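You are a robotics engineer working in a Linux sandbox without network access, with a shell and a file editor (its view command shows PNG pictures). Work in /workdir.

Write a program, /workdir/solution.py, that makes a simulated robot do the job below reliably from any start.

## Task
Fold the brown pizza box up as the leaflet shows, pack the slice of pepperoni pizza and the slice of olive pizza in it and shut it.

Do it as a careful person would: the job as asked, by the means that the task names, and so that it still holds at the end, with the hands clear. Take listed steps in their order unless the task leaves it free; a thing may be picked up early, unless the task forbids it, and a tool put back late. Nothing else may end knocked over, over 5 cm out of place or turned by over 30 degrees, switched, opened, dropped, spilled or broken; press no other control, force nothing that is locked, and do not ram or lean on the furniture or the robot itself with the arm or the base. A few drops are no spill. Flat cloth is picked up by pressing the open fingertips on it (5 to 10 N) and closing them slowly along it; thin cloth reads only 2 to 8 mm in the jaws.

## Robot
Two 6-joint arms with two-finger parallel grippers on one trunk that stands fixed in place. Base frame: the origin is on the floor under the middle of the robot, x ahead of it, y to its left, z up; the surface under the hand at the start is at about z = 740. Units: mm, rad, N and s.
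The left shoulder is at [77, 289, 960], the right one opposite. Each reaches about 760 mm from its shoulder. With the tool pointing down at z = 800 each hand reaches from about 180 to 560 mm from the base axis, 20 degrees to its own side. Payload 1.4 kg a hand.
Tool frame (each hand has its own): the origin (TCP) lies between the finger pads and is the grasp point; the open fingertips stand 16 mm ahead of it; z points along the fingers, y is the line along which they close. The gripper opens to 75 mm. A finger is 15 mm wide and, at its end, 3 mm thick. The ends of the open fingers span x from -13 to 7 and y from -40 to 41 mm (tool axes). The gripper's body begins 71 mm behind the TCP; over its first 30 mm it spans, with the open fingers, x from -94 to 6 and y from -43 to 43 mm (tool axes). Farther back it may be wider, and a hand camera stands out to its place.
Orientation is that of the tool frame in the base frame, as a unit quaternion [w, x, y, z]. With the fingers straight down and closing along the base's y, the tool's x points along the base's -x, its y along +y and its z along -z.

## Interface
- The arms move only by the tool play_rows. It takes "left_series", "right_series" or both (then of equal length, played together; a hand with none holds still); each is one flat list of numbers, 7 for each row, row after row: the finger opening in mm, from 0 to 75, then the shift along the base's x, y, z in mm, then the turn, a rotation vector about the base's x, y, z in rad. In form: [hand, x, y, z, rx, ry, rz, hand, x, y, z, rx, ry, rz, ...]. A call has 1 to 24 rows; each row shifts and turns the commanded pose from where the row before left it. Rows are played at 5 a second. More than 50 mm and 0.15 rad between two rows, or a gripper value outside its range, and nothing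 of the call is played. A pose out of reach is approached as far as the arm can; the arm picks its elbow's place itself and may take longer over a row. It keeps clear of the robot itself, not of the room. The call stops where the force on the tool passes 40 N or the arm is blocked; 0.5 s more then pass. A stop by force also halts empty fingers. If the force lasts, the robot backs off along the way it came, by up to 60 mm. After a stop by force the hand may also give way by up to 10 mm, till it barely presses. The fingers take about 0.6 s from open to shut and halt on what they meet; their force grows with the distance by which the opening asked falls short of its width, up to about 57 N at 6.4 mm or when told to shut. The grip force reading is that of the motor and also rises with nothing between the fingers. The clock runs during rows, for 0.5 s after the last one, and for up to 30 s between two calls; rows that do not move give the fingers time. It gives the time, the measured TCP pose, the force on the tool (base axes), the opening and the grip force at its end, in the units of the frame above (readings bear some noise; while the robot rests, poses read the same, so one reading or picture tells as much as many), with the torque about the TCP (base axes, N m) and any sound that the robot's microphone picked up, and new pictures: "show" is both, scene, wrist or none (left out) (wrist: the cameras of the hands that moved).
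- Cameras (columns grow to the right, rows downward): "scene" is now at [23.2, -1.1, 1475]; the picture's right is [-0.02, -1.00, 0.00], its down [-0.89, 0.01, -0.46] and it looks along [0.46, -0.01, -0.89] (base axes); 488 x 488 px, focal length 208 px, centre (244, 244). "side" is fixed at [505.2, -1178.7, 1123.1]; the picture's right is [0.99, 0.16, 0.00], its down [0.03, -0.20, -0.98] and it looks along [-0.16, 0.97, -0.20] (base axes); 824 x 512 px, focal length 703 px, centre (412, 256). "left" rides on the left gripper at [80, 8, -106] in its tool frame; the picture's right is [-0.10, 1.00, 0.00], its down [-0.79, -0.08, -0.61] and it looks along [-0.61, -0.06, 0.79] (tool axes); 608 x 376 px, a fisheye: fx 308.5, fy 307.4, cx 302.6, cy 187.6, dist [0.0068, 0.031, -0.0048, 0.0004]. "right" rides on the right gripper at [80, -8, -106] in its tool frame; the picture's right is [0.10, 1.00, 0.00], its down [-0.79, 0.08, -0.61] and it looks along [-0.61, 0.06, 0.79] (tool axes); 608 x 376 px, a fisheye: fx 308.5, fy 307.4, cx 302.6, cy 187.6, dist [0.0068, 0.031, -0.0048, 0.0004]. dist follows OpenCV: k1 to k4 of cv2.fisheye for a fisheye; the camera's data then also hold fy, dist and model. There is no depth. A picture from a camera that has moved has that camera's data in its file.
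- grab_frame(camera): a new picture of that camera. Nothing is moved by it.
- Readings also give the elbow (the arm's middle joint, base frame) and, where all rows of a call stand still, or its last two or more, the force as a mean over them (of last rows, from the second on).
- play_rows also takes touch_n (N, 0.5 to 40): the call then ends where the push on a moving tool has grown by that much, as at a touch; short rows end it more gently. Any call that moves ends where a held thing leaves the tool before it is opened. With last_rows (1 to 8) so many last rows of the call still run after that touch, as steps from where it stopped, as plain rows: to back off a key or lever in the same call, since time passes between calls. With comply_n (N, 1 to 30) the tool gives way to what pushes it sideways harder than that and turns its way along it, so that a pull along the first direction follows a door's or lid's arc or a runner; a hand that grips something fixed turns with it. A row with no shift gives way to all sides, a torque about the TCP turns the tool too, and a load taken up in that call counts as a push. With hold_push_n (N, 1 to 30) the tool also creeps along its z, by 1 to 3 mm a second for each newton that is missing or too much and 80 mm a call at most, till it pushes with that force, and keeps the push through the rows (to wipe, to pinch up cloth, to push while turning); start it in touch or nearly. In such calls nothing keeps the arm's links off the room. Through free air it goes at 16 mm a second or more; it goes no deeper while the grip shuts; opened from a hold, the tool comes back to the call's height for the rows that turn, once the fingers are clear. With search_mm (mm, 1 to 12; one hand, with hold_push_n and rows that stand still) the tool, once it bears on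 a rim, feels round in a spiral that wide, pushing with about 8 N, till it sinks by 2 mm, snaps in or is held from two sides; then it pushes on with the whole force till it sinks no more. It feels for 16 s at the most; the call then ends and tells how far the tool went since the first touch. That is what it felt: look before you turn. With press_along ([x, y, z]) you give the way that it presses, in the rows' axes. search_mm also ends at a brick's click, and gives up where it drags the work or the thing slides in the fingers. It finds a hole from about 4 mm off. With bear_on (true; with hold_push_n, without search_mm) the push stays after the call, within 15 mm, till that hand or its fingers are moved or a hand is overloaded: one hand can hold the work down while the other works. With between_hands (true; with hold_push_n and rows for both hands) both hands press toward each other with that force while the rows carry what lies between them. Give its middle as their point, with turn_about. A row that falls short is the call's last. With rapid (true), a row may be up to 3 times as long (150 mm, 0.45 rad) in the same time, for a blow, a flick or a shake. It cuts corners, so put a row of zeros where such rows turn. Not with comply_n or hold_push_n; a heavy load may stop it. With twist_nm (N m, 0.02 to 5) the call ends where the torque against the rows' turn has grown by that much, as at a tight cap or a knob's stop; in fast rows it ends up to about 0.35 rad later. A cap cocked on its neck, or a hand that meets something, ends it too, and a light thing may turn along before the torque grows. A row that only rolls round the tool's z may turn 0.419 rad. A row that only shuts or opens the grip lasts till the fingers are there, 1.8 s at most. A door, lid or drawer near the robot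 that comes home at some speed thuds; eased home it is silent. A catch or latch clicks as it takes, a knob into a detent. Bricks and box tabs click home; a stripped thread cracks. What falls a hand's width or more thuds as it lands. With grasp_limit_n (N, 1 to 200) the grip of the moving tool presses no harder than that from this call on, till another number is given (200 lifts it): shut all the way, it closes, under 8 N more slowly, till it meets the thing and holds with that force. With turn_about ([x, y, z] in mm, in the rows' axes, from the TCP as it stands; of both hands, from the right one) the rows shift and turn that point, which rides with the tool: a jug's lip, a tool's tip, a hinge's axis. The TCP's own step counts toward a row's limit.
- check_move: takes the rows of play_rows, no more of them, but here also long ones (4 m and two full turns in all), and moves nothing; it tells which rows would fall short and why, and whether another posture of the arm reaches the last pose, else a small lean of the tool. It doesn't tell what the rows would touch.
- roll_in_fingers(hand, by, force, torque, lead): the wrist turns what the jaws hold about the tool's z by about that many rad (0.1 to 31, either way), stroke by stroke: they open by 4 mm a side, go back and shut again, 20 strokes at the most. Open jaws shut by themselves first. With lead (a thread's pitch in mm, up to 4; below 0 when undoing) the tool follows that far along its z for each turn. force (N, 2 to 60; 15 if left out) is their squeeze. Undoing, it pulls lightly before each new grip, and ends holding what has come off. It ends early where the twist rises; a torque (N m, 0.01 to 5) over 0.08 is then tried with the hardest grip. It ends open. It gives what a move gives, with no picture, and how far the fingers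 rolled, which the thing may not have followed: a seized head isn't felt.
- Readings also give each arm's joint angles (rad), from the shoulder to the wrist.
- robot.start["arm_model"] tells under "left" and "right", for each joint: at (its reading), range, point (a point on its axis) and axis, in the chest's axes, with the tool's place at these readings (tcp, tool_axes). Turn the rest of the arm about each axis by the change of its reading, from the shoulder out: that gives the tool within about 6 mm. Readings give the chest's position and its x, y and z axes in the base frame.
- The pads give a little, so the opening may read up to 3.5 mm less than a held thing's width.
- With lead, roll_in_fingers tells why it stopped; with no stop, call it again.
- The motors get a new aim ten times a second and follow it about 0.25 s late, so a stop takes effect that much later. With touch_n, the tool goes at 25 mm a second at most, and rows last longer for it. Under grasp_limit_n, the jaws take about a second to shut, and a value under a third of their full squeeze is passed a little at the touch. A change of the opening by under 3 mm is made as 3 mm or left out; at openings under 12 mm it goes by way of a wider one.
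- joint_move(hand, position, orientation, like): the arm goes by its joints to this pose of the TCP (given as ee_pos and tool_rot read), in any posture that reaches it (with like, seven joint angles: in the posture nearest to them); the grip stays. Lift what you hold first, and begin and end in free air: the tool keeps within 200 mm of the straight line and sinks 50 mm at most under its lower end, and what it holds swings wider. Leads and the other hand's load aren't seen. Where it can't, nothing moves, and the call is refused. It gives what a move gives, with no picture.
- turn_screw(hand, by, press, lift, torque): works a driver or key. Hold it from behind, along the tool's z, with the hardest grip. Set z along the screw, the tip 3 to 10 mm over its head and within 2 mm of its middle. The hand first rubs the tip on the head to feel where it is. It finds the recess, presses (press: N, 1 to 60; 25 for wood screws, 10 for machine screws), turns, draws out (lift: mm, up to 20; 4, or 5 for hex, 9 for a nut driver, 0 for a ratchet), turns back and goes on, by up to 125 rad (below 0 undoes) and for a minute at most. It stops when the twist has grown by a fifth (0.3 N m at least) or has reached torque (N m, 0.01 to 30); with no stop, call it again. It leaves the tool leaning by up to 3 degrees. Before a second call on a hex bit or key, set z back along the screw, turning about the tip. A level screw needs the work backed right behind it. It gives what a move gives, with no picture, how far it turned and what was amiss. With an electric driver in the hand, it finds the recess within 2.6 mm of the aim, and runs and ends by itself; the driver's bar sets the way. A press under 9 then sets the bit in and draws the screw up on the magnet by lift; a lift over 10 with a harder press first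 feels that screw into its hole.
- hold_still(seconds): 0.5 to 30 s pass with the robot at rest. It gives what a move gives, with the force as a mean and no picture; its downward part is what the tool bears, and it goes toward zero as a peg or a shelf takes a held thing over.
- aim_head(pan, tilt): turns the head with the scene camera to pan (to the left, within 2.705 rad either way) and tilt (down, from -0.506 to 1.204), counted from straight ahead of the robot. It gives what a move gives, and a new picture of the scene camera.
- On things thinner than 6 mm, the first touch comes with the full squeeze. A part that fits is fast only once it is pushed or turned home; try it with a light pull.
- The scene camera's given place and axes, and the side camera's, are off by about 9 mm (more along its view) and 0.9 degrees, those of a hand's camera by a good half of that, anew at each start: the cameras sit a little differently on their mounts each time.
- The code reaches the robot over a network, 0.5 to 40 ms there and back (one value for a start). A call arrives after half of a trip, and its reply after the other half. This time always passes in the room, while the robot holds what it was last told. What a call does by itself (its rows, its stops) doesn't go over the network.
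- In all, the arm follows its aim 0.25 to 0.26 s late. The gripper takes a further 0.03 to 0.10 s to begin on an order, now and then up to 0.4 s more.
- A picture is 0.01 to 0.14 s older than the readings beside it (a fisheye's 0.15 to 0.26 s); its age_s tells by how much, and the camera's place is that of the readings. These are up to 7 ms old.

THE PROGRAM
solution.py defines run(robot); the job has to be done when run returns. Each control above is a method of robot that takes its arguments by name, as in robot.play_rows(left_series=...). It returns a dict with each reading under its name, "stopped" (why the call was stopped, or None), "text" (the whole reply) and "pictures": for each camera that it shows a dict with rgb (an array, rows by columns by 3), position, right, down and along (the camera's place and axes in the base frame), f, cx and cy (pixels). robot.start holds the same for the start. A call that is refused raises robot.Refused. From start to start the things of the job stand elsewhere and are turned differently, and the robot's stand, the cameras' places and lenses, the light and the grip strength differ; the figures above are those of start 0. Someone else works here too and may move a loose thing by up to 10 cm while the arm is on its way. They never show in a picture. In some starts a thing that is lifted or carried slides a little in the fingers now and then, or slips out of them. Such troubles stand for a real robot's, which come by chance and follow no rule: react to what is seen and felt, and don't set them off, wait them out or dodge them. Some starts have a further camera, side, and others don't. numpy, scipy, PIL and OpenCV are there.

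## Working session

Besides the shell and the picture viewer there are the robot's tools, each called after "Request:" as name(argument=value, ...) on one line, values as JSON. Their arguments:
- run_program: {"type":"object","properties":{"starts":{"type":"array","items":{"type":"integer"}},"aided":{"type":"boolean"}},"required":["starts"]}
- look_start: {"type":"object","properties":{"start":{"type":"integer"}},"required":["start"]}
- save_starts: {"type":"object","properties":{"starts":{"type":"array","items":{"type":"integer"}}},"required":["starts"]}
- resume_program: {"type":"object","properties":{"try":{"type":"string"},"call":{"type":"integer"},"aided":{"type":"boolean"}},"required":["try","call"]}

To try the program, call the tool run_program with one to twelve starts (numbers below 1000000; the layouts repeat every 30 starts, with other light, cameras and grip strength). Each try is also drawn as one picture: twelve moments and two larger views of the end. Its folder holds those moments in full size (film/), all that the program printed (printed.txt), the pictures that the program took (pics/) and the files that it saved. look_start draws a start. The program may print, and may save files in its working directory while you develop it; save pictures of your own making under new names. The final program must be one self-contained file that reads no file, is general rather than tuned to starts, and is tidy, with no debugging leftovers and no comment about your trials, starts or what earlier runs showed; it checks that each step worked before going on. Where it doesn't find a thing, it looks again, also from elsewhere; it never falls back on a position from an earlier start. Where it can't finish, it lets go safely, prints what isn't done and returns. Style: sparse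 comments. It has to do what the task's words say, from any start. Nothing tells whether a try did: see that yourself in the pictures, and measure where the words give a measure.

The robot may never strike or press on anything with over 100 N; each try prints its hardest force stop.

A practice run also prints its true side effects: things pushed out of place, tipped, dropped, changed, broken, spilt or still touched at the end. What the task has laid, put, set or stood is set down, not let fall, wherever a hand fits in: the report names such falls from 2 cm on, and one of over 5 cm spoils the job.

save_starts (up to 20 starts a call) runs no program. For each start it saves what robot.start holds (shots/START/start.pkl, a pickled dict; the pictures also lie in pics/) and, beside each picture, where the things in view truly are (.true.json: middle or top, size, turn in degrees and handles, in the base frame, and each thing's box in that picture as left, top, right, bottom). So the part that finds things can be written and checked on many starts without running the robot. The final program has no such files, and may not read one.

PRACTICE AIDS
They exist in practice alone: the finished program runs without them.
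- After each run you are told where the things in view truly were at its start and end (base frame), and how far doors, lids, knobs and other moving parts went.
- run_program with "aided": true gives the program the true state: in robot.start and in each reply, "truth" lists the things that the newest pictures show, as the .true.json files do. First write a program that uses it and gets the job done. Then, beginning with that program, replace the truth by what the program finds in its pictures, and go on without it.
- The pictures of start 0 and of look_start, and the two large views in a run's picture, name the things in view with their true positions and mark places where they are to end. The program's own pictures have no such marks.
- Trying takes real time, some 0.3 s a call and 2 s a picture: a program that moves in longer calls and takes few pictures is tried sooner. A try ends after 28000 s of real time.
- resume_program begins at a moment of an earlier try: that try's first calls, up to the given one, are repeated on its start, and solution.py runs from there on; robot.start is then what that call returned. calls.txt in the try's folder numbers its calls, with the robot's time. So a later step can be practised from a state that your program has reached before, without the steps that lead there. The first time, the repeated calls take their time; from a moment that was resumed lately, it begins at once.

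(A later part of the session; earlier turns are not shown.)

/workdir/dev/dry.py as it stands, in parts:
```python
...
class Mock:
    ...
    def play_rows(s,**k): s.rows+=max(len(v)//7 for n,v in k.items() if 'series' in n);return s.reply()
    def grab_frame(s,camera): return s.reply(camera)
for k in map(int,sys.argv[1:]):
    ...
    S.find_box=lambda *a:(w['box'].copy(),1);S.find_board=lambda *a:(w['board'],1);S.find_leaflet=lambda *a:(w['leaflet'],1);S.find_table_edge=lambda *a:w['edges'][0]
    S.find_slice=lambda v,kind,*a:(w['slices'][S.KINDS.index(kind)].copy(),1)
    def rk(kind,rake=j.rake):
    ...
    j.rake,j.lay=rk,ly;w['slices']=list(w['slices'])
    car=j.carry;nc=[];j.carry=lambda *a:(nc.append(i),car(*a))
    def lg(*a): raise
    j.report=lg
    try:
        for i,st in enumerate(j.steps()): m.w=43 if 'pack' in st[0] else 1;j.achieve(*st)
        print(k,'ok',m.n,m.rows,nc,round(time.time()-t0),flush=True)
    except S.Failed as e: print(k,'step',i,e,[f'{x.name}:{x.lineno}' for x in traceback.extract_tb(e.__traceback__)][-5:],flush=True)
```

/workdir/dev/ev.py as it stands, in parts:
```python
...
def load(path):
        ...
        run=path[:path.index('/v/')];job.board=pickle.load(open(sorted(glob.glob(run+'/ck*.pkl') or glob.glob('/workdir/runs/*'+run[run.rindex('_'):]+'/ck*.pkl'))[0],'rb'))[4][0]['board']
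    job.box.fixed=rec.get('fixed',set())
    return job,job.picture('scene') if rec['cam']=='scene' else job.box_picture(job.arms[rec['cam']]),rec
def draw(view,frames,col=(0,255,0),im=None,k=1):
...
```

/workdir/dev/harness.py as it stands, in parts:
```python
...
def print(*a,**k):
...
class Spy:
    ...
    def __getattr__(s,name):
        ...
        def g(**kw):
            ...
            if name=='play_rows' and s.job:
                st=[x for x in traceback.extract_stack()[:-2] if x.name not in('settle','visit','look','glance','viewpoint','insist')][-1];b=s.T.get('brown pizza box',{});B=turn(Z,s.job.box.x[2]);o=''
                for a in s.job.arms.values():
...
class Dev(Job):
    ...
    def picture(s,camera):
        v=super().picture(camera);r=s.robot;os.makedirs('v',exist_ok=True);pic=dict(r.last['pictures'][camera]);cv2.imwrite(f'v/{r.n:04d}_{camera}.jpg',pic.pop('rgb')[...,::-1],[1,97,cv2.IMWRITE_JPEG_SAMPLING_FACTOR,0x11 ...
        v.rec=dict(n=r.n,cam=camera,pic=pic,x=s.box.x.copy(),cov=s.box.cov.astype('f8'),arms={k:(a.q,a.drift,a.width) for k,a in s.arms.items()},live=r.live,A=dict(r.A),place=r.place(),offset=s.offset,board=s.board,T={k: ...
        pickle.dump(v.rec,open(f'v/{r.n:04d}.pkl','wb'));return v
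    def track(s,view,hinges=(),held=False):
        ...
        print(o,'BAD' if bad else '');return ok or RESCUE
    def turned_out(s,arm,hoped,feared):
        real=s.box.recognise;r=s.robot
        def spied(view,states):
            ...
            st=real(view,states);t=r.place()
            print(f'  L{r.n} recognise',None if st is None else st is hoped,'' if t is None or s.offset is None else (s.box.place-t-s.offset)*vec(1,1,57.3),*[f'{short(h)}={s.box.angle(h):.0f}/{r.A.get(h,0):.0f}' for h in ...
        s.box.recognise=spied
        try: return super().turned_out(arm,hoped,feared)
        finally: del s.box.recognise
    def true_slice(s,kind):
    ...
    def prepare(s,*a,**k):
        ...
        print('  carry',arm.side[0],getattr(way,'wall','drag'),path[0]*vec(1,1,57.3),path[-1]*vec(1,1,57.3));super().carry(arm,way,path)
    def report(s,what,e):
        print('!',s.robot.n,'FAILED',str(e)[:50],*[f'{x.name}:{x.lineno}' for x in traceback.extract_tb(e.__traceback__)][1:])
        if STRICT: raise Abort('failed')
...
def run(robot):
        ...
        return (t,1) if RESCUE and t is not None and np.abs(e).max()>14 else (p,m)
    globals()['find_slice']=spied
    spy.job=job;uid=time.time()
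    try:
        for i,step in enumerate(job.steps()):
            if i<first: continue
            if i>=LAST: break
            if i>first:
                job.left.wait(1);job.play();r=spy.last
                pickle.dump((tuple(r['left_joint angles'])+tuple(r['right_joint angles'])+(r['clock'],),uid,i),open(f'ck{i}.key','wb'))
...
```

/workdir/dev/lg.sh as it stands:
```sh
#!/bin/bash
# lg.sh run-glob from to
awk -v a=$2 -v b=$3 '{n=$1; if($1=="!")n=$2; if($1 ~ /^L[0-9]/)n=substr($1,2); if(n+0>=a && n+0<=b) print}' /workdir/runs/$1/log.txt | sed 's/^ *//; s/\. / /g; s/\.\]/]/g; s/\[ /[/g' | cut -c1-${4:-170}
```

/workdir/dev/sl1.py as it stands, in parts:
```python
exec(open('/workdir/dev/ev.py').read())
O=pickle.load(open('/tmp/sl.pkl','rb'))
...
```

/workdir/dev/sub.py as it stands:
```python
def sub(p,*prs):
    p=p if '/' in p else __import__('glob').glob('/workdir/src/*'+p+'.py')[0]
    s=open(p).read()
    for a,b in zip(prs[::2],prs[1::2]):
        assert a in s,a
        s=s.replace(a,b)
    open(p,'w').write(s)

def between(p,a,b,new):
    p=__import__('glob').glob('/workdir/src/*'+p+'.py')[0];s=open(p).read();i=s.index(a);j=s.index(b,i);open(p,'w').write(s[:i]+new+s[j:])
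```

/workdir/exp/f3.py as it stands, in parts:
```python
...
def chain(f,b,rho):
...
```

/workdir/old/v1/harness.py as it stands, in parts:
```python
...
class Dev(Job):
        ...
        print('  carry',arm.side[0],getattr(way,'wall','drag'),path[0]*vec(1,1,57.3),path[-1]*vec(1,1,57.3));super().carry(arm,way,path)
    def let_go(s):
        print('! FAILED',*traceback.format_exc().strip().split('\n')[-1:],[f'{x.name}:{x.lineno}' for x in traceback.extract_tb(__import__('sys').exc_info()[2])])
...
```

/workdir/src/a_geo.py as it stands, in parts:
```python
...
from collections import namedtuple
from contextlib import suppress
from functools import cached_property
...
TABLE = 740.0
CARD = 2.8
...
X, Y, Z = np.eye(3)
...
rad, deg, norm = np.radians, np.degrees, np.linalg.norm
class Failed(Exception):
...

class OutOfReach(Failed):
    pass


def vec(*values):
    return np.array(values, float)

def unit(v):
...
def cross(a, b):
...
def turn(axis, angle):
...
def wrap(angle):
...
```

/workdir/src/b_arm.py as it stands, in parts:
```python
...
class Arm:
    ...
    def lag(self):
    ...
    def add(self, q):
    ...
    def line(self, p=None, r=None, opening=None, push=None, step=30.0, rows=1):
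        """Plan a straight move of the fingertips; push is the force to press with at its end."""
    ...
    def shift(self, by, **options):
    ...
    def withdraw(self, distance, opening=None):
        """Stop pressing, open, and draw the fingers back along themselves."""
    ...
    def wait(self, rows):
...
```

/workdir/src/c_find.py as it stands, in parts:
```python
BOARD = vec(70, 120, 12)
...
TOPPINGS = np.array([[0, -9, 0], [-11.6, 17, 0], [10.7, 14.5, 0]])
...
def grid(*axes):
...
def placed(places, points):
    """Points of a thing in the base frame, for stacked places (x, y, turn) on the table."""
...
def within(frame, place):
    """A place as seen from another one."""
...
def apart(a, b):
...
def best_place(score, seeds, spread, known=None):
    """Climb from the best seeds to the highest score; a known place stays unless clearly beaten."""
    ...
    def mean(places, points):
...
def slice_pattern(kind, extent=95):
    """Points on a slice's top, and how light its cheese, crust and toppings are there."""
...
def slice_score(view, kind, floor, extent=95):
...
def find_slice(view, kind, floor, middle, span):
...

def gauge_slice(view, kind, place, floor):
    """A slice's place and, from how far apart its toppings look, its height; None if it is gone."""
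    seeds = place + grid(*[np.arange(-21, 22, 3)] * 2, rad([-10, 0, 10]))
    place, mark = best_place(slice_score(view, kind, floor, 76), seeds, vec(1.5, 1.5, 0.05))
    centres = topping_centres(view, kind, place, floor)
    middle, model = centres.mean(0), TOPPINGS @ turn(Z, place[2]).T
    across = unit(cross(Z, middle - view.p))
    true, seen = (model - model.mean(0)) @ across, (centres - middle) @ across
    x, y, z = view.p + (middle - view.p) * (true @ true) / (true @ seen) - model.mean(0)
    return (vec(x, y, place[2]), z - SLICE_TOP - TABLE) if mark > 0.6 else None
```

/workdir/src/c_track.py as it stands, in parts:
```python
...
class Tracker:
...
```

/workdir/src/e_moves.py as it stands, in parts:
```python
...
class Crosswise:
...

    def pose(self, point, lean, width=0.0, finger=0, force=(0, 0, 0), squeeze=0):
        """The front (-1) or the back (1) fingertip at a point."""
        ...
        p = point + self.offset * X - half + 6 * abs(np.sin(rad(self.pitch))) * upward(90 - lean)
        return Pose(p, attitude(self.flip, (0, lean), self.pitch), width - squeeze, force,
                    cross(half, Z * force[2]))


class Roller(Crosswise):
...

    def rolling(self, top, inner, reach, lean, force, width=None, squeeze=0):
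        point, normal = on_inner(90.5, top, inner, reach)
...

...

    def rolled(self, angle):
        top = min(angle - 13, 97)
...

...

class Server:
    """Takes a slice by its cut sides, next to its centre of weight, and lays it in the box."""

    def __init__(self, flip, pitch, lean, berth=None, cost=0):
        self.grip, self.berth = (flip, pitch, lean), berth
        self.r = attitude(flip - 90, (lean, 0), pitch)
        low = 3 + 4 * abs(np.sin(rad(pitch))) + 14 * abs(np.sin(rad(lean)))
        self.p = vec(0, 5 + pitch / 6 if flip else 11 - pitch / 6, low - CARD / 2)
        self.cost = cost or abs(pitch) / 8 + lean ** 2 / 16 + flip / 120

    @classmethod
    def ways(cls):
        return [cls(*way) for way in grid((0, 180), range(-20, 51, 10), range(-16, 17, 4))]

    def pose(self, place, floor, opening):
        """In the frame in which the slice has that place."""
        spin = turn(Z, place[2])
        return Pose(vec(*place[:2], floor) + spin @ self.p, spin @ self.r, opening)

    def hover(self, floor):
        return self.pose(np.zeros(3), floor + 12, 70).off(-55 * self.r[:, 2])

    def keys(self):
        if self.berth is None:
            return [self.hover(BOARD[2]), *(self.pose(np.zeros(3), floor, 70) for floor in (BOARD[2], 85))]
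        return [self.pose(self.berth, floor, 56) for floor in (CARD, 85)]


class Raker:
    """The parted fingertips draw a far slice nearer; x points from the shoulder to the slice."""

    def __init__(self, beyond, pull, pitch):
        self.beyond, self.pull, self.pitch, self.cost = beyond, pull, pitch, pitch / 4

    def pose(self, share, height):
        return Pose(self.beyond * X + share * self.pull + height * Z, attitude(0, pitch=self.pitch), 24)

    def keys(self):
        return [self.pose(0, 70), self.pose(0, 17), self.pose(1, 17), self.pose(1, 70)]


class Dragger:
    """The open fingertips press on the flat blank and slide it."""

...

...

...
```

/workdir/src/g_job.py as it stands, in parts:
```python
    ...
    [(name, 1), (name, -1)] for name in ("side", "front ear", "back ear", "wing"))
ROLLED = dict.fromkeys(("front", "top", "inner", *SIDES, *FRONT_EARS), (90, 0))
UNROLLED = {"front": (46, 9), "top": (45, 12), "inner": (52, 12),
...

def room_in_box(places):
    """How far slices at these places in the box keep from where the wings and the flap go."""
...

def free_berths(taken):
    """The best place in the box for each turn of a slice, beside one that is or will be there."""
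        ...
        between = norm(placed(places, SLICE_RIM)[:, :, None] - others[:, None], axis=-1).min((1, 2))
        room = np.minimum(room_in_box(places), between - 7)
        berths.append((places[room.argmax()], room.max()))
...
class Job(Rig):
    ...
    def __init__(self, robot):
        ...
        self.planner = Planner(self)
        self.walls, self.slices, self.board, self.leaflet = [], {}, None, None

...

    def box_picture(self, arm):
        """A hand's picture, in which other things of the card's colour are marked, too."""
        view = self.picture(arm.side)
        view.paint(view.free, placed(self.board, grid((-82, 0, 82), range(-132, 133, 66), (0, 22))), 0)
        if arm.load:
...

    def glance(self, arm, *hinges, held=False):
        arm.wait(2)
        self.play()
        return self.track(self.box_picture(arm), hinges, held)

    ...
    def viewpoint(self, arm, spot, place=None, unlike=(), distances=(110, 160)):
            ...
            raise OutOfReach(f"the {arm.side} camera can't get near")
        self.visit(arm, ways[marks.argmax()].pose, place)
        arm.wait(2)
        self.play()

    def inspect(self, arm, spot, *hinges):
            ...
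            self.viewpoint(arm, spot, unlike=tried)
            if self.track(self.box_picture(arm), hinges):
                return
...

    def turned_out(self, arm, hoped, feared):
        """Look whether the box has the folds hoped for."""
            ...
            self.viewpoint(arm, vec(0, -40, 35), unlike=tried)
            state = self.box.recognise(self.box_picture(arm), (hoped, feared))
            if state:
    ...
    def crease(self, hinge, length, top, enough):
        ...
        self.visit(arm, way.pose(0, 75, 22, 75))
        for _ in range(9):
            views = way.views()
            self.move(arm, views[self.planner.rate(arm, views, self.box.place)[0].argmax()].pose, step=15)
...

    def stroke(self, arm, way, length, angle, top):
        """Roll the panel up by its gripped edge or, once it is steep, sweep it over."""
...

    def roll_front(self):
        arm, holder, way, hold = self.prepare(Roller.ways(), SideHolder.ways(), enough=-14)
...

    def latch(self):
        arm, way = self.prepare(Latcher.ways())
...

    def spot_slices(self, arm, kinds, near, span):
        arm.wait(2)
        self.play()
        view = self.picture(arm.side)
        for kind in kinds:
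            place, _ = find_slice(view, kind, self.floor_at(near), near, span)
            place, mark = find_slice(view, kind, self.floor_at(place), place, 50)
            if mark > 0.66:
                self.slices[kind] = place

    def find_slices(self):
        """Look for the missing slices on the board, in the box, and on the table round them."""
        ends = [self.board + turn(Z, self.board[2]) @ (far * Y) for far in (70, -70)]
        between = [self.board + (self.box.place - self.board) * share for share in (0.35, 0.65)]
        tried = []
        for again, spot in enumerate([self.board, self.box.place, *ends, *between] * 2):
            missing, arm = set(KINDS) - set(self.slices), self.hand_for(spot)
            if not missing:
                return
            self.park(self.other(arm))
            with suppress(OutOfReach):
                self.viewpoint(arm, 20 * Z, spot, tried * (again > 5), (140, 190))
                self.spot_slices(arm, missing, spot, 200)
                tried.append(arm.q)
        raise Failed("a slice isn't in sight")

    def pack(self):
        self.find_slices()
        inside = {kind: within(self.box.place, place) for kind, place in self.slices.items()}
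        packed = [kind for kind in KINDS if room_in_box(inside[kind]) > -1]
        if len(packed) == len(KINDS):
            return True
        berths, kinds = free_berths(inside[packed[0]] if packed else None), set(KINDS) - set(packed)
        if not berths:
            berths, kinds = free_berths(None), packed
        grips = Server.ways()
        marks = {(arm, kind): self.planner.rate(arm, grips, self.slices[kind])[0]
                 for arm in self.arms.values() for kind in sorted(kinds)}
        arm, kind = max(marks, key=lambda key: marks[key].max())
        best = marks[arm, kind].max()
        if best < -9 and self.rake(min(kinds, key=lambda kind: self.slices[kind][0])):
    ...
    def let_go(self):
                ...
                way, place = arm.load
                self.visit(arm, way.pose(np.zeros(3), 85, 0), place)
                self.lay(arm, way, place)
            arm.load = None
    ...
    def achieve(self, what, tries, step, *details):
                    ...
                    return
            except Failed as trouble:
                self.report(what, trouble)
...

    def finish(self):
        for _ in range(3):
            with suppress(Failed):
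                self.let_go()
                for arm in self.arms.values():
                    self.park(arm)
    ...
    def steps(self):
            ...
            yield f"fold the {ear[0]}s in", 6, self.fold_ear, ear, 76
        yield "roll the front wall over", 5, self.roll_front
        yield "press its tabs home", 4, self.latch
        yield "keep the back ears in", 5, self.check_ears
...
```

View /workdir/dev/o.png

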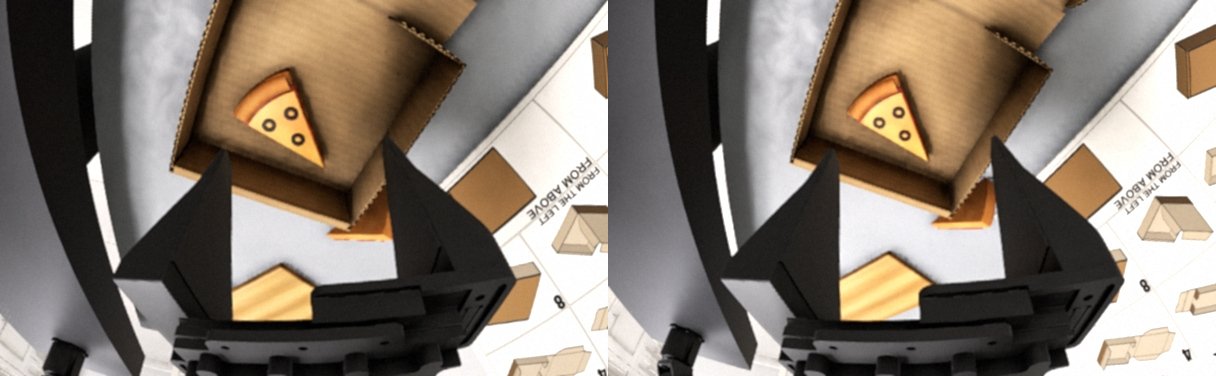

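```bash
cd /workdir && mkdir -p old/v4 && cp src/*.py dev/harness.py old/v4/ && cat > /tmp/e1.py <<'E'
import sys;sys.path.insert(0,'/workdir/dev')
from sub import *
# --- finding
s=open('/workdir/src/c_find.py').read();i=s.index('def gauge_slice')
open('/workdir/src/c_find.py','w').write(s[:i]+'''def gauge_slice(view, kind, place, floor):
    """From near by: a slice's place, its mark and, by how large it looks, how much higher it lies."""
    seeds = place + grid(*[np.arange(-21, 22, 3)] * 2, rad([-10, 0, 10]))
    place, mark = best_place(slice_score(view, kind, floor, 76), seeds, vec(1.5, 1.5, 0.05))
    centres = topping_centres(view, kind, place, floor)
    middle, model = centres.mean(0), TOPPINGS @ turn(Z, place[2]).T
    across = unit(cross(Z, middle - view.p))
    true, seen = (model - model.mean(0)) @ across, (centres - middle) @ across
    nearer = (view.p - middle) * (0.99 - (true @ true) / (true @ seen))
    return place + np.clip(nearer, -10, 10) * vec(0.5, 0.5, 0), mark, nearer[2]
''')
sub('geo','from contextlib import suppress','from contextlib import contextmanager, suppress','''class OutOfReach(Failed):
    pass
''','''class OutOfReach(Failed):
    pass


TROUBLES = Failed, ValueError, IndexError, cv2.error
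''')
# --- moves
between('moves','    def rolling(self','    def rolled(self','''    def rolling(self, top, inner, reach, lean, force, width=None, front=90.5):
        point, normal = on_inner(front, top, inner, reach)
        jaws = upward(-lean)
        point = point - 2.5 * jaws * (normal @ jaws > 0) - 1.5 * upward(90 - lean)
        width = width or max((point[1] + 92.9) / jaws[1], 8.4)
        return self.pose(point, lean, width, 1, normal * force if np.isscalar(force) else force)

    def bent(self, inner=16, out=0):
        """Drawn outward, the ridge creases further although the ears hold the inner wall up."""
        pose = self.rolling(46, inner, 32, -38, (0, -out, -7))
        pose.p += out * vec(0, -18, -9)
        return pose

''')
sub('moves','def pose(self, point, lean, width=0.0, finger=0, force=(0, 0, 0), squeeze=0):','def pose(self, point, lean, width=0.0, finger=0, force=(0, 0, 0)):',
'''        return Pose(p, attitude(self.flip, (0, lean), self.pitch), width - squeeze, force,
                    cross(half, Z * force[2]))''','''        return Pose(p, attitude(self.flip, (0, lean), self.pitch), width, force, cross(half, Z * force[2]))''')
between('moves','class Server','class Dragger','''class Server:
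    """Takes a slice by its cut sides, next to its centre of weight, and lays it in the box."""

    def __init__(self, flip, pitch, lean, berth=None, cost=0):
        self.grip, self.berth = (flip, pitch, lean), berth
        self.r = attitude(flip - 90, (lean, 0), pitch)
        low = 3 + 5 * abs(np.sin(rad(pitch))) + 18 * abs(np.sin(rad(lean)))
        self.p = vec(0, 5 + pitch / 6 if flip else 11 - pitch / 6, low - CARD / 2)
        self.cost = cost or pitch ** 2 / 100 + lean ** 2 / 14 + flip / 120

    @classmethod
    def ways(cls):
        return [cls(*way) for way in grid((0, 180), range(-16, 41, 8), range(-12, 13, 4))]

    def pose(self, floor, opening, place=(0, 0, 0)):
        """In the frame in which the slice has that place."""
        spin = turn(Z, place[2])
        return Pose(vec(*place[:2], floor) + spin @ self.p, spin @ self.r, opening)

    def hover(self, floor):
        return self.pose(floor + 12, 70).off(-55 * self.r[:, 2])

    def slip(self, by):
        self.p, self.r = (self.p - by * vec(1, 1, 0)) @ turn(Z, by[2]), turn(Z, -by[2]) @ self.r

    def keys(self):
        if self.berth is None:
            return [self.hover(BOARD[2]), self.pose(BOARD[2], 70), self.pose(85, 70)]
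        return [self.pose(floor, 56, self.berth) for floor in (CARD, 85)]


class Raker:
    """The parted fingertips draw a far slice nearer, along -x."""

    def __init__(self, start, end, flip, lean):
        self.start, self.end, self.r, self.cost = start, end, attitude(flip, lean), norm(lean) / 4

    @classmethod
    def ways(cls, start, end):
        return [cls(start, end, flip, size * turn(Z, rad(angle))[:2, 0])
                for flip, size, angle in grid((0, 180), range(10, 56, 5), range(150, 211, 15))]

    def pose(self, x, height=0):
        return Pose(vec(x, 0, BOARD[2] + 2 + np.abs(self.r[2, :2]) @ vec(6, 12) + height), self.r, 24)

    def keys(self):
        return [self.pose(x, height) for x in (self.start, self.end) for height in (0, 52)]


''')
# --- job
between('job','ROLLED = ','def room_in_box','''FRONT = "front", "top", "inner"
ROLLED = dict.fromkeys((*FRONT, *SIDES, *FRONT_EARS), (90, 0))
UNROLLED = [{**dict(zip(FRONT, folds)), **dict.fromkeys(SIDES, (76, 3)), **dict.fromkeys(FRONT_EARS, (86, 7))}
            for folds in ([(46, 9), (45, 12), (52, 12)], [(45, 9), (38, 12), (5, 8)],
                          [(38, 10), (4, 5), (2, 3)], [(0, 0)] * 3)]
SHUT = {"back": (88, 1), "lid": (94, 3), "flap": (85, 0), **dict.fromkeys(WINGS, (93, 0))}
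OPEN = [{"back": (back, 9), "lid": (lid, 9), "flap": (58, 9)}
        for back, lid in ((42, 42), (42, 22), (42, 2), (18, 0))]


''')
sub('job','between - 7)','between - 11)','self.walls, self.slices, self.board, self.leaflet = [], {}, None, None','self.walls, self.laid, self.board, self.leaflet = [], set(), None, None',
'''    def turned_out(self, arm, hoped, feared):''','''    def turned_out(self, arm, hoped, *feared):''','(hoped, feared))','(hoped, *feared))',
'''    def box_picture(self, arm):
        """A hand's picture, in which other things of the card's colour are marked, too."""
        view = self.picture(arm.side)
''','''    def still_picture(self, arm):
        arm.wait(2)
        self.play()
        return self.picture(arm.side)

    def box_picture(self, arm):
        """A hand's picture, in which other things of the card's colour are marked, too."""
        view = self.still_picture(arm)
''','''    def glance(self, arm, *hinges, held=False):
        arm.wait(2)
        self.play()
''','''    def glance(self, arm, *hinges, held=False):
''','''        self.visit(arm, ways[marks.argmax()].pose, place)
        arm.wait(2)
        self.play()
''','''        self.visit(arm, ways[marks.argmax()].pose, place)
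''','if self.track(self.box_picture(arm), hinges):','if self.glance(arm, *hinges):')
between('job','        for _ in range(9):\n            views','    def stroke','''        angles = []
        for _ in range(9):
            views = way.views()
            self.move(arm, views[self.planner.rate(arm, views, self.box.place)[0].argmax()].pose, step=15)
            self.look(arm, *{hinge} - self.box.fixed)
            angle = self.box.angle(hinge)
            if angle > enough:
                return True
            in_vain = sum(angle < earlier + 1.5 for earlier in angles)
            if in_vain > 2:
                raise Failed("the crease doesn't take")
            if self.planner.rate(arm, [way], self.box.place)[0][0] < -30 - way.cost:
                break
            angles.append(angle)
            reached = self.stroke(arm, way, length, angle * (angle > (20 if in_vain else 12)), top)
            self.box.expect(hinge, 0.58 * (reached - 16), 12)
            self.box.loosen(4)
        return False

''')
between('job','    def roll_front','    def latch','''    def fold_front(self):
        arm, holder, way, hold = self.prepare(Roller.ways(), SideHolder.ways(), enough=-14)
        front, top, inner = (self.box.angle(hinge) for hinge in FRONT)
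        self.pinch(holder, hold, SIDES[0], 8)
        holder.withdraw(65, 35)
        self.box.expect(SIDES[0], 77, 3)
        self.pinch(holder, hold, SIDES[1], 8)
        self.inspect(arm, vec(0, -120, 0))
        with self.trying():
            if front < 25:
                self.lift_front(arm, holder, way)
            else:
                self.right_front(arm, holder, way, front, top, inner)
            self.bend_front(arm, holder, way, hold, max(top, 9), max(inner, 6))
            self.roll_front(arm, way, max(inner, 16))
            self.park(arm)
            holder.withdraw(65, 35)
            self.play()
        self.park(arm)
        return self.turned_out(holder, ROLLED, *UNROLLED)

    def bear_down(self, holder, *force, rows=8):
        holder.line(push=turn(Z, self.box.place[2]) @ force, rows=rows)

    def lift_front(self, arm, holder, way):
        """Tip the box, so that the shut fingers get under its front edge, and raise that."""
        home = holder.pose()[0] - 1.5 * Z
        holder.shift(20 * Z, push=0.5 * Z, step=6)
        self.settle(holder)
        self.visit(arm, way.under(-212, 55))
        self.clench(arm)
        for y, z in ((-203, 7), (-199, 4)):
            self.move(arm, way.under(y, z), step=8)
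            self.settle(arm, 1)
        self.move(arm, way.under(-186, 5, Y), step=4)
        self.move(arm, way.under(-181, 11, (0, 1.5, 0.5)), rows=3)
        self.play()
        holder.line(home, push=-Z, rows=5)
        self.bear_down(holder, 0, -1, -20)
        self.move(arm, way.under(-183, 13, (0, 2.5, 2)), rows=5)
        arm.wait(6)
        for angle in range(10, 91, 5):
            self.move(arm, way.raising(angle))
        self.play()

    def right_front(self, arm, holder, way, front, top, inner):
        """Stand a front wall up again that has sprung back."""
        first = way.rolling(top - 10, inner, 32, -36, 0, 48, front - 10)
        self.visit(arm, first.off(60 * upward(54, -1)))
        self.bear_down(holder, 0, -1, -20)
        self.move(arm, first, step=8)
        for angle in np.linspace(front, 90.5, 10):
            self.move(arm, way.rolling(top + 5, inner + 5, 32, -36, 2.3, 48, angle), step=8)
        self.play()

    def bend_front(self, arm, holder, way, hold, top, inner):
        """Bend the inner wall over the first ear, and hold it while the holder changes sides."""
        for hinge, angle in zip((*FRONT, *FRONT_EARS), (89, top, inner, 90, 90)):
            self.box.expect(hinge, angle, 3 + top / 10)
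        self.box.x[:2] -= 0.6 * holder.lag()[:2]
        self.box.loosen(4)
        if self.glance(arm, "front", held=True) and self.box.angle("front") < 70:
            raise Failed("the front wall stayed down")
        if top < 15:
            self.move(arm, way.rolling(10, 7, 33, -32, 3.5, 48), rows=8)
        self.bear_down(holder, 0, -3, -20)
        for angle in (15, 25, 35, 45):
            self.move(arm, way.rolling(max(angle, top), max(inner, 13), 32, -38, 5, 48), rows=3)
        self.play(grasp_limit_n=25)
        self.move(arm, way.bent(max(inner, 16)), rows=4)
        self.bear_down(holder, 0, 0, -10, rows=4)
        self.play()
        holder.withdraw(65, 35)
        self.play()
        for hinge, angle in zip(("top", "inner", *SIDES, *FRONT_EARS), (60, max(inner, 13), 80, 86, 107, 95)):
            self.box.expect(hinge, angle, 4)
        self.box.loosen(2)
        self.pinch(holder, hold, SIDES[0], 8, held=True)
        holder.line(holder.pose()[0] - 2 * Z)
        self.bear_down(holder, 0, -3, -20)
        for hinge, angle in zip(("top", SIDES[0], FRONT_EARS[0]), (73, 90, 90)):
            self.box.expect(hinge, angle, 3)
        self.glance(arm, held=True)

    def roll_front(self, arm, way, inner):
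        """Roll the inner wall down, squeeze it against the ears, and push its tabs into the slots."""
        self.move(arm, way.bent(inner, 1), rows=8)
        arm.wait(2)
        self.play()
        self.move(arm, way.rolled(54 + inner), rows=8)
        for angle in np.linspace(64 + inner, 160, 9):
            self.move(arm, way.rolled(angle), rows=3)
            arm.wait(1)
        self.play(grasp_limit_n=25)
        for _ in range(4):
            self.move(arm, way.squeezing(3, arm.width + 3), rows=3)
            for share in np.linspace(0.2, 1, 5):
                self.move(arm, way.squeezing(3 - 7 * share, arm.width * (1 - share)), rows=2)
                arm.wait(2)
            self.play(grasp_limit_n=40)
            if arm.width < 10.5:
                break
        self.move(arm, way.squeezing(5, 0), rows=4)
        self.play()
        for limit, force in ((40, 17), (20, 17), (12, 13), (8, 8), (5, 5), (3, 5), (1, 5)):
            arm.line(opening=0, push=-force * Z, rows=2)
            arm.wait(4)
            self.play(grasp_limit_n=limit)
        arm.withdraw(62, 35)
        self.play(grasp_limit_n=20)

''')
between('job','    def spot_slices','    def let_go','''    def spot_slices(self, arm, kinds, near, span):
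        view, found = self.still_picture(arm), {}
        for kind in kinds:
            place, _ = find_slice(view, kind, self.floor_at(near), near, span)
            floor = self.floor_at(place)
            place, mark = find_slice(view, kind, floor, place, 50)
            if mark > 0.62 and kind == max(KINDS, key=lambda other: slice_score(view, other, floor)(place)):
                found[kind] = place
        return found

    def find_slices(self):
        """Look for the slices on the board, in the box, and on the table round them."""
        ends = [self.board + turn(Z, self.board[2]) @ (far * Y) for far in (70, -70)]
        between = [self.board + (self.box.place - self.board) * share for share in (0.35, 0.65)]
        likely = [self.board, self.box.place][::-1 if self.laid else 1]
        found, tried = {}, []
        for again, spot in enumerate([*likely, *ends, *between] * 2):
            arm = self.hand_for(spot)
            self.park(self.other(arm))
            with suppress(OutOfReach):
                self.viewpoint(arm, 20 * Z, spot, tried * (again > 5), (140, 190))
                found.update(self.spot_slices(arm, set(KINDS) - set(found), spot, 200))
                tried.append(arm.q)
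            if len(found) == len(KINDS):
                return found
        raise Failed("a slice isn't in sight")

    def pack(self):
        places = self.find_slices()
        inside = {kind: within(self.box.place, places[kind]) for kind in KINDS}
        packed = [kind for kind in KINDS if room_in_box(inside[kind]) > -1
                  and (kind in self.laid or not fingers_fit(inside[kind]))]
        if len(packed) == len(KINDS):
            return True
        kinds = [kind for kind in KINDS if kind not in packed]
        kinds = [kind for kind in kinds if self.floor_at(places[kind]) == CARD] or kinds
        berths = free_berths(inside[packed[0]] if packed else None)
        if not berths:
            berths, kinds = free_berths(None), packed
        grips = Server.ways()
        marks = {(arm, kind): self.planner.rate(arm, grips, places[kind])[0]
                 for arm in self.arms.values() for kind in kinds}
        arm, kind = max(marks, key=lambda key: marks[key].max())
        best = marks[arm, kind].max()
        if best < -11 and any(self.rake(far, places[far]) for far in sorted(kinds, key=lambda k: places[k][0])):
            return False
        ways = [Server(*grip.grip, berth, -mark - room / 2) for berth, room in berths
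                for grip, mark in zip(grips, marks[arm, kind]) if mark > best - 7]
        if not ways:
            raise Failed("a slice is out of reach")
        self.serve(*self.prepare(ways, enough=-8, teams=[(arm,)]), kind, places[kind])
        return False

    def sight(self, arm, kind, place, floor):
        """The exact place of a slice that lies just under the fingers, or in them."""
        found, mark, rise = gauge_slice(self.still_picture(arm), kind, place, floor)
        if mark < 0.72 - self.planner.caution / 100 or norm((found - place)[:2]) > 16 or abs(rise) > 14:
            raise Failed("the slice has moved")
        return found

    def check_hold(self, arm, way, kind):
        self.play()
        p, r = arm.pose()
        spin = r @ way.r.T
        x, y, z = p - spin @ way.p
        place = vec(x, y, np.arctan2(spin[1, 0], spin[0, 0]))
        way.slip(within(place, self.sight(arm, kind, place, z - TABLE - CARD / 2)))

    def serve(self, arm, way, kind, seen):
        self.visit(arm, way.hover(self.floor_at(seen)), seen)
        place = self.spot_slices(arm, [kind], seen, 130).get(kind)
        if place is None or apart(seen, place) > 35:
            return
        self.take(arm, way, kind, place)
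        self.visit(arm, way.pose(85, 0, way.berth))
        self.look(arm)
        with suppress(Failed):
            self.check_hold(arm, way, kind)
        if arm.width < 15:
            raise Failed("the slice has slipped out")
        self.lay(arm, way, self.box.place + turn(Z, self.box.place[2]) @ way.berth)
        self.laid.add(kind)
        self.box.loosen(3)
        self.glance(arm)

    def take(self, arm, way, kind, place):
        floor = self.floor_at(place)
        for height in (32, 18):
            self.move(arm, way.pose(floor + height, 68), place, step=10)
            self.settle(arm, 2)
            place = self.sight(arm, kind, place, floor)
        self.move(arm, way.pose(floor + 15, 66), place)
        self.move(arm, way.pose(floor, 64), place, step=4)
        self.settle(arm)
        self.laid.discard(kind)
        self.clench(arm, SOFT)
        # Fingertips that drag on the board stop short of the slice.
        self.move(arm, way.pose(floor + 4, 0), place, rows=3)
        self.clench(arm, SOFT)
        if arm.width < 20:
            raise Failed("the fingers missed the slice")
        arm.load = way, place
        self.move(arm, way.pose(floor + 20, 0), place, step=4)
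        self.check_hold(arm, way, kind)
        self.move(arm, way.pose(85, 0), place, step=12)

    def lay(self, arm, way, place):
        floor = self.floor_at(place)
        if arm.pose()[0][2] > TABLE + 62:
            self.move(arm, way.pose(62, 0), place, step=12)
            self.settle(arm, 3)
        self.move(arm, way.pose(floor + 9, 0), place, step=10)
        self.settle(arm, 2)
        self.move(arm, way.pose(floor + 1, 0), place, step=3)
        self.play()
        arm.load = None
        arm.grip(arm.width + 12)
        self.play()
        self.move(arm, way.pose(floor + 20, arm.opening), place, step=7)
        self.move(arm, way.pose(85, arm.opening), place, step=15)

    def rake(self, kind, place):
        """Draw a slice over the board toward the arm; tells whether there was room for that."""
        arm = self.hand_for(place)
        middle = placed(place, vec(0, 12, 0)[None])[0]
        nearest = np.clip(within(self.board, arm.chain.foot), 42 - BOARD, BOARD - 42) * vec(1, 1, 0)
        away = middle - placed(self.board, nearest[None])[0]
        frame = vec(*middle[:2], np.arctan2(away[1], away[0]))
        rim = (placed(place, slice_pattern(kind)[0]) - middle) @ turn(Z, frame[2])
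        edge = rim[np.abs(rim[:, 1]) < 15, 0].max()
        ways = Raker.ways(edge + 30, edge + 7 - min(norm(away), 110))
        marks = self.planner.rate(arm, ways, frame)[0]
        if away @ unit(middle - arm.chain.foot) < 15 or marks.max() < -60 or self.floor_at(place) < BOARD[2]:
            return False
        way = ways[marks.argmax()]
        self.park(self.other(arm))
        self.visit(arm, way.pose(way.start, 52), frame)
        for height in (52, 18):
            self.move(arm, way.pose(way.start, height), frame, step=8)
            if apart(self.spot_slices(arm, [kind], place, 130).get(kind, place), place) > 30:
                break
        else:
            self.move(arm, way.pose(way.start), frame, step=4)
            self.settle(arm)
            self.move(arm, way.pose(way.end), frame, step=6)
            self.move(arm, way.pose(way.end + 8, 8), frame)
        arm.shift(50 * Z)
        self.play()
        return True

    def shut(self):
        arm, tucker, way, tuck = self.prepare(Lowerer.ways(), Tucker.ways(), enough=-10, moving="back")
        ajar = self.box.angle("lid") > 70
        self.inspect(tucker, vec(0, 0, 40), *["back"] * (not ajar))
        with self.trying():
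            if ajar:
                self.visit(tucker, tuck.pressing(70))
                self.press_lid(tucker, tuck)
            else:
                self.lower_lid(arm, tucker, way, tuck)
                self.tuck_flap(arm, tucker, way, tuck)
                self.press_lid(tucker, tuck)
                self.move(arm, way.backing().off(20 * Y))
                arm.shift(50 * Z)
            self.play()
        self.park(arm)
        return self.turned_out(tucker, SHUT, *OPEN) and self.box.angle("lid") > 85

    def lower_lid(self, arm, tucker, way, tuck):
        self.visit(tucker, tuck.holding().off(45 * upward(50, -1)))
        self.move(tucker, tuck.holding().off(10 * upward(50, -1)), step=10)
        self.settle(tucker, 1)
        self.move(tucker, tuck.holding().off(0), step=4)
        self.move(tucker, tuck.holding(), rows=4)
        self.play(grasp_limit_n=30)
        start = max(2, self.box.angle("back") - 11)
        self.visit(arm, way.raising(start).off(60 * upward(55)))
        for angle in np.linspace(start, 90, 18):
            self.move(arm, way.raising(angle), step=18)
        for angle in range(12, 61, 4):
            self.move(arm, way.lowering(angle))
        self.play()
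        tucker.withdraw(0)
        self.move(tucker, tuck.holding().off(vec(0, -60, 4)), step=15)
        self.play()
        self.box.expect("back", 90.5, 0.5)
        self.box.expect("lid", 57, 4)
        self.box.loosen(3)

    def tuck_flap(self, arm, tucker, way, tuck):
        self.visit(tucker, tuck.tucking(57, 55, 0).off(vec(0, -15, 40), 75))
        self.glance(tucker, "lid", "flap", held=True)
        lid, flap = self.box.angle("lid"), self.box.angle("flap")
        self.move(tucker, tuck.tucking(lid, flap, 0).off(25 * Z), rows=3)
        self.move(tucker, tuck.tucking(lid, flap - 14, 0), step=8)
        self.settle(tucker)
        for step in ((lid, flap + 6, 0.5), (lid + 3, flap + 16, 1.3)):
            self.move(tucker, tuck.tucking(*step), rows=3)
        self.play(grasp_limit_n=20)
        self.move(arm, way.lowering(60).off(vec(0, 25, 30)))
        self.move(arm, way.backing().off(vec(0, 15, 50)))
        self.move(arm, way.backing().off(8 * Y), step=12)
        self.settle(arm)
        self.move(arm, way.backing(), step=4)
        self.play()
        for lid, flap, force in ((64, 80, 2.5), (68, 92, 3.6), (72, 104, 4.5), (76, 104, 4.5), (79, 101, 4)):
            self.move(tucker, tuck.tucking(lid, flap, force), rows=3)
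            self.move(arm, way.backing(force * np.sin(rad(lid + flap - 90))), rows=3)
            self.insist(arm, tucker)
        self.move(tucker, tuck.tucking(79, 101, 0).off(vec(0, -10, 3)), rows=3)
        self.move(arm, way.backing(), rows=3)
        self.move(tucker, tuck.pressing(55).off(-20 * Y, 34))

    def press_lid(self, tucker, tuck):
        self.move(tucker, tuck.pressing(50), rows=3)
        self.move(tucker, tuck.pressing(28), step=8)
        self.move(tucker, tuck.pressing(0, 3), step=5)
        self.insist(tucker)
        tucker.withdraw(50)

''')
sub('job','''                self.visit(arm, way.pose(np.zeros(3), 85, 0), place)
''','''                if norm(arm.pose()[0][:2] - place[:2]) > 40:
                    self.move(arm, Pose(vec(*arm.pose()[0][:2], 85), arm.pose()[1]), np.zeros(3), step=12)
                    self.visit(arm, way.pose(85, 0), place)
''','def free_berths','''def fingers_fit(place):
    """Whether the open fingers find room beside a slice at that place in the box."""
    return np.abs(placed(place, grid((-48, 48), (-15, 35), [0]))[:, :2]).max() < 80


def free_berths''','self.roll_front\n','self.fold_front\n')
between('job','            except Failed as trouble:','    def finish','''            except TROUBLES as trouble:
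                self.report(trouble)
                lost = True
        raise Failed(what)

    @contextmanager
    def trying(self):
        """After a move that fails, go on with the fingers clear of the work."""
        try:
            yield
        except TROUBLES as trouble:
            self.report(trouble)
            self.let_go()

    def report(self, trouble):
        print("Trouble:", trouble)
        self.planner.caution = min(self.planner.caution + 5, 12)

''')
sub('job','''            with suppress(Failed):
                self.let_go()
                for arm''','''            with suppress(*TROUBLES):
                self.let_go()
                for arm''')
sub('/workdir/dev/harness.py','def turned_out(s,arm,hoped,feared):','def turned_out(s,arm,hoped,*feared):','super().turned_out(arm,hoped,feared)','super().turned_out(arm,hoped,*feared)',
"None if st is None else st is hoped,","None if st is None else states.index(st),",
'def report(s,what,e):\n','def report(s,e):\n        s.planner.caution=min(s.planner.caution+5,12)\n',
"if x.name not in('settle','visit','look','glance','viewpoint','insist')","if x.name not in('settle','visit','look','glance','viewpoint','insist','still_picture','box_picture')",
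"traceback.extract_stack()[-6:-1] if x.name!='glance'","traceback.extract_stack()[-7:-1] if x.name not in('glance','still_picture')",
"    globals()['find_slice']=spied\n","""    globals()['find_slice']=spied
    real2=gauge_slice
    def spied2(view,kind,place,floor):
        p,m,h=real2(view,kind,place,floor);t=job.true_slice(kind);T=spy.T.get(f'slice of {kind} pizza',{})
        view.rec.update(gauge=(kind,place,floor));pickle.dump(view.rec,open(f'v/{view.rec["n"]:04d}.pkl','wb'))
        print(f'  G{spy.n}',kind,f'{m:.2f} rise {h:.1f} floor {floor:.0f} moved',within(place,p)*vec(1,1,57.3),'err',None if t is None else vec(*(p-t)[:2],deg(wrap(p[2]-t[2]))),T.get('centre',[0,0,749])[2]-749,T.get('tilt'));return p,m,h
    globals()['gauge_slice']=spied2
""")
sub('/workdir/dev/lg.sh','/^L[0-9]/','/^[LG][0-9]/')
sub('/workdir/dev/ev.py',"    def grab_frame(s,camera)","    def play_rows(s,**k): return {}\n    def grab_frame(s,camera)","    job.box.fixed=rec.get('fixed',set())\n    return","    job.box.fixed=rec.get('fixed',set());job.still_picture=lambda a:job.picture(a.side)\n    return")
s=open('/workdir/dev/dry.py').read();i=s.index("    S.find_slice=");j=s.index("    def ly")
s=s[:i]+'''    j.spot_slices=lambda arm,kinds,*a:{k:w['slices'][S.KINDS.index(k)].copy() for k in kinds};j.sight=lambda arm,kind,place,floor:place
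    def rk(kind,place,rake=j.rake):
        ok=rake(kind,place);p=w['slices'][S.KINDS.index(kind)];nc.append('rake' if ok else 'norake')
        if ok:
            near=np.clip(S.within(w['board'],j.hand_for(p).chain.foot),42-S.BOARD,S.BOARD-42)*(1,1,0);d=S.placed(w['board'],near[None])[0]-S.placed(p,12*S.Y[None])[0]
            p[:2]+=(S.unit(d)*min(110,S.norm(d)))[:2]
        return ok
    def sv(arm,way,*a,serve=j.serve): nc.append(arm.side[0]+'%d/%d/%d'%way.grip);serve(arm,way,*a)
    j.serve=sv
'''+s[j:]
s=s.replace("for i,st in enumerate(j.steps()): m.w","for i,st in enumerate(j.steps()):\n            if i==14: pickle.dump([{k:v for k,v in vars(o).items() if not callable(v) and k not in('robot','arms','left','right','box','chain','planner')} for o in(j,j.left,j.right,j.box)],open(f'p{k}.pkl','wb')) if not os.environ.get('PACK') else [vars(o).update(d) for o,d in zip((j,j.left,j.right,j.box),pickle.load(open(f'p{k}.pkl','rb')))]\n            if i<14 and os.environ.get('PACK'): continue\n            m.w")
open('/workdir/dev/dry.py','w').write(s)
E
python3 /tmp/e1.py && dev/mk.sh 'STRICT=0;RESCUE=0;LAST=9' && export OMP_NUM_THREADS=1 && (python3 dev/dry.py 0 16 2 & python3 dev/dry.py 6 18 27; wait)
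```

```text
6 ok 580 4787 [1, 2, 3, 4, 6, 7, 10, 14, 'r0/0/-4', 14, 'r180/16/-4', 'l0/0/0', 15] 71
0 ok 532 4403 [1, 2, 3, 4, 6, 'r0/24/4', 14, 'r180/16/-4', 'l180/0/0'] 77
18 ok 537 4545 [1, 1, 2, 3, 4, 5, 6, 7, 11, 'r0/16/0', 'norake', 'r180/40/-12'] 64
16 ok 553 4582 [2, 3, 4, 6, 7, 14, 'r0/0/4', 'rake', 14, 'r0/8/-8', 'r0/0/4'] 61
27 ok 502 4297 [1, 3, 4, 6, 'r0/8/0', 'rake', 14, 'r0/0/-4'] 59
2 ok 520 4524 [1, 3, 4, 5, 6, 11, 'r180/16/4', 'rake', 'r0/16/0'] 60
```

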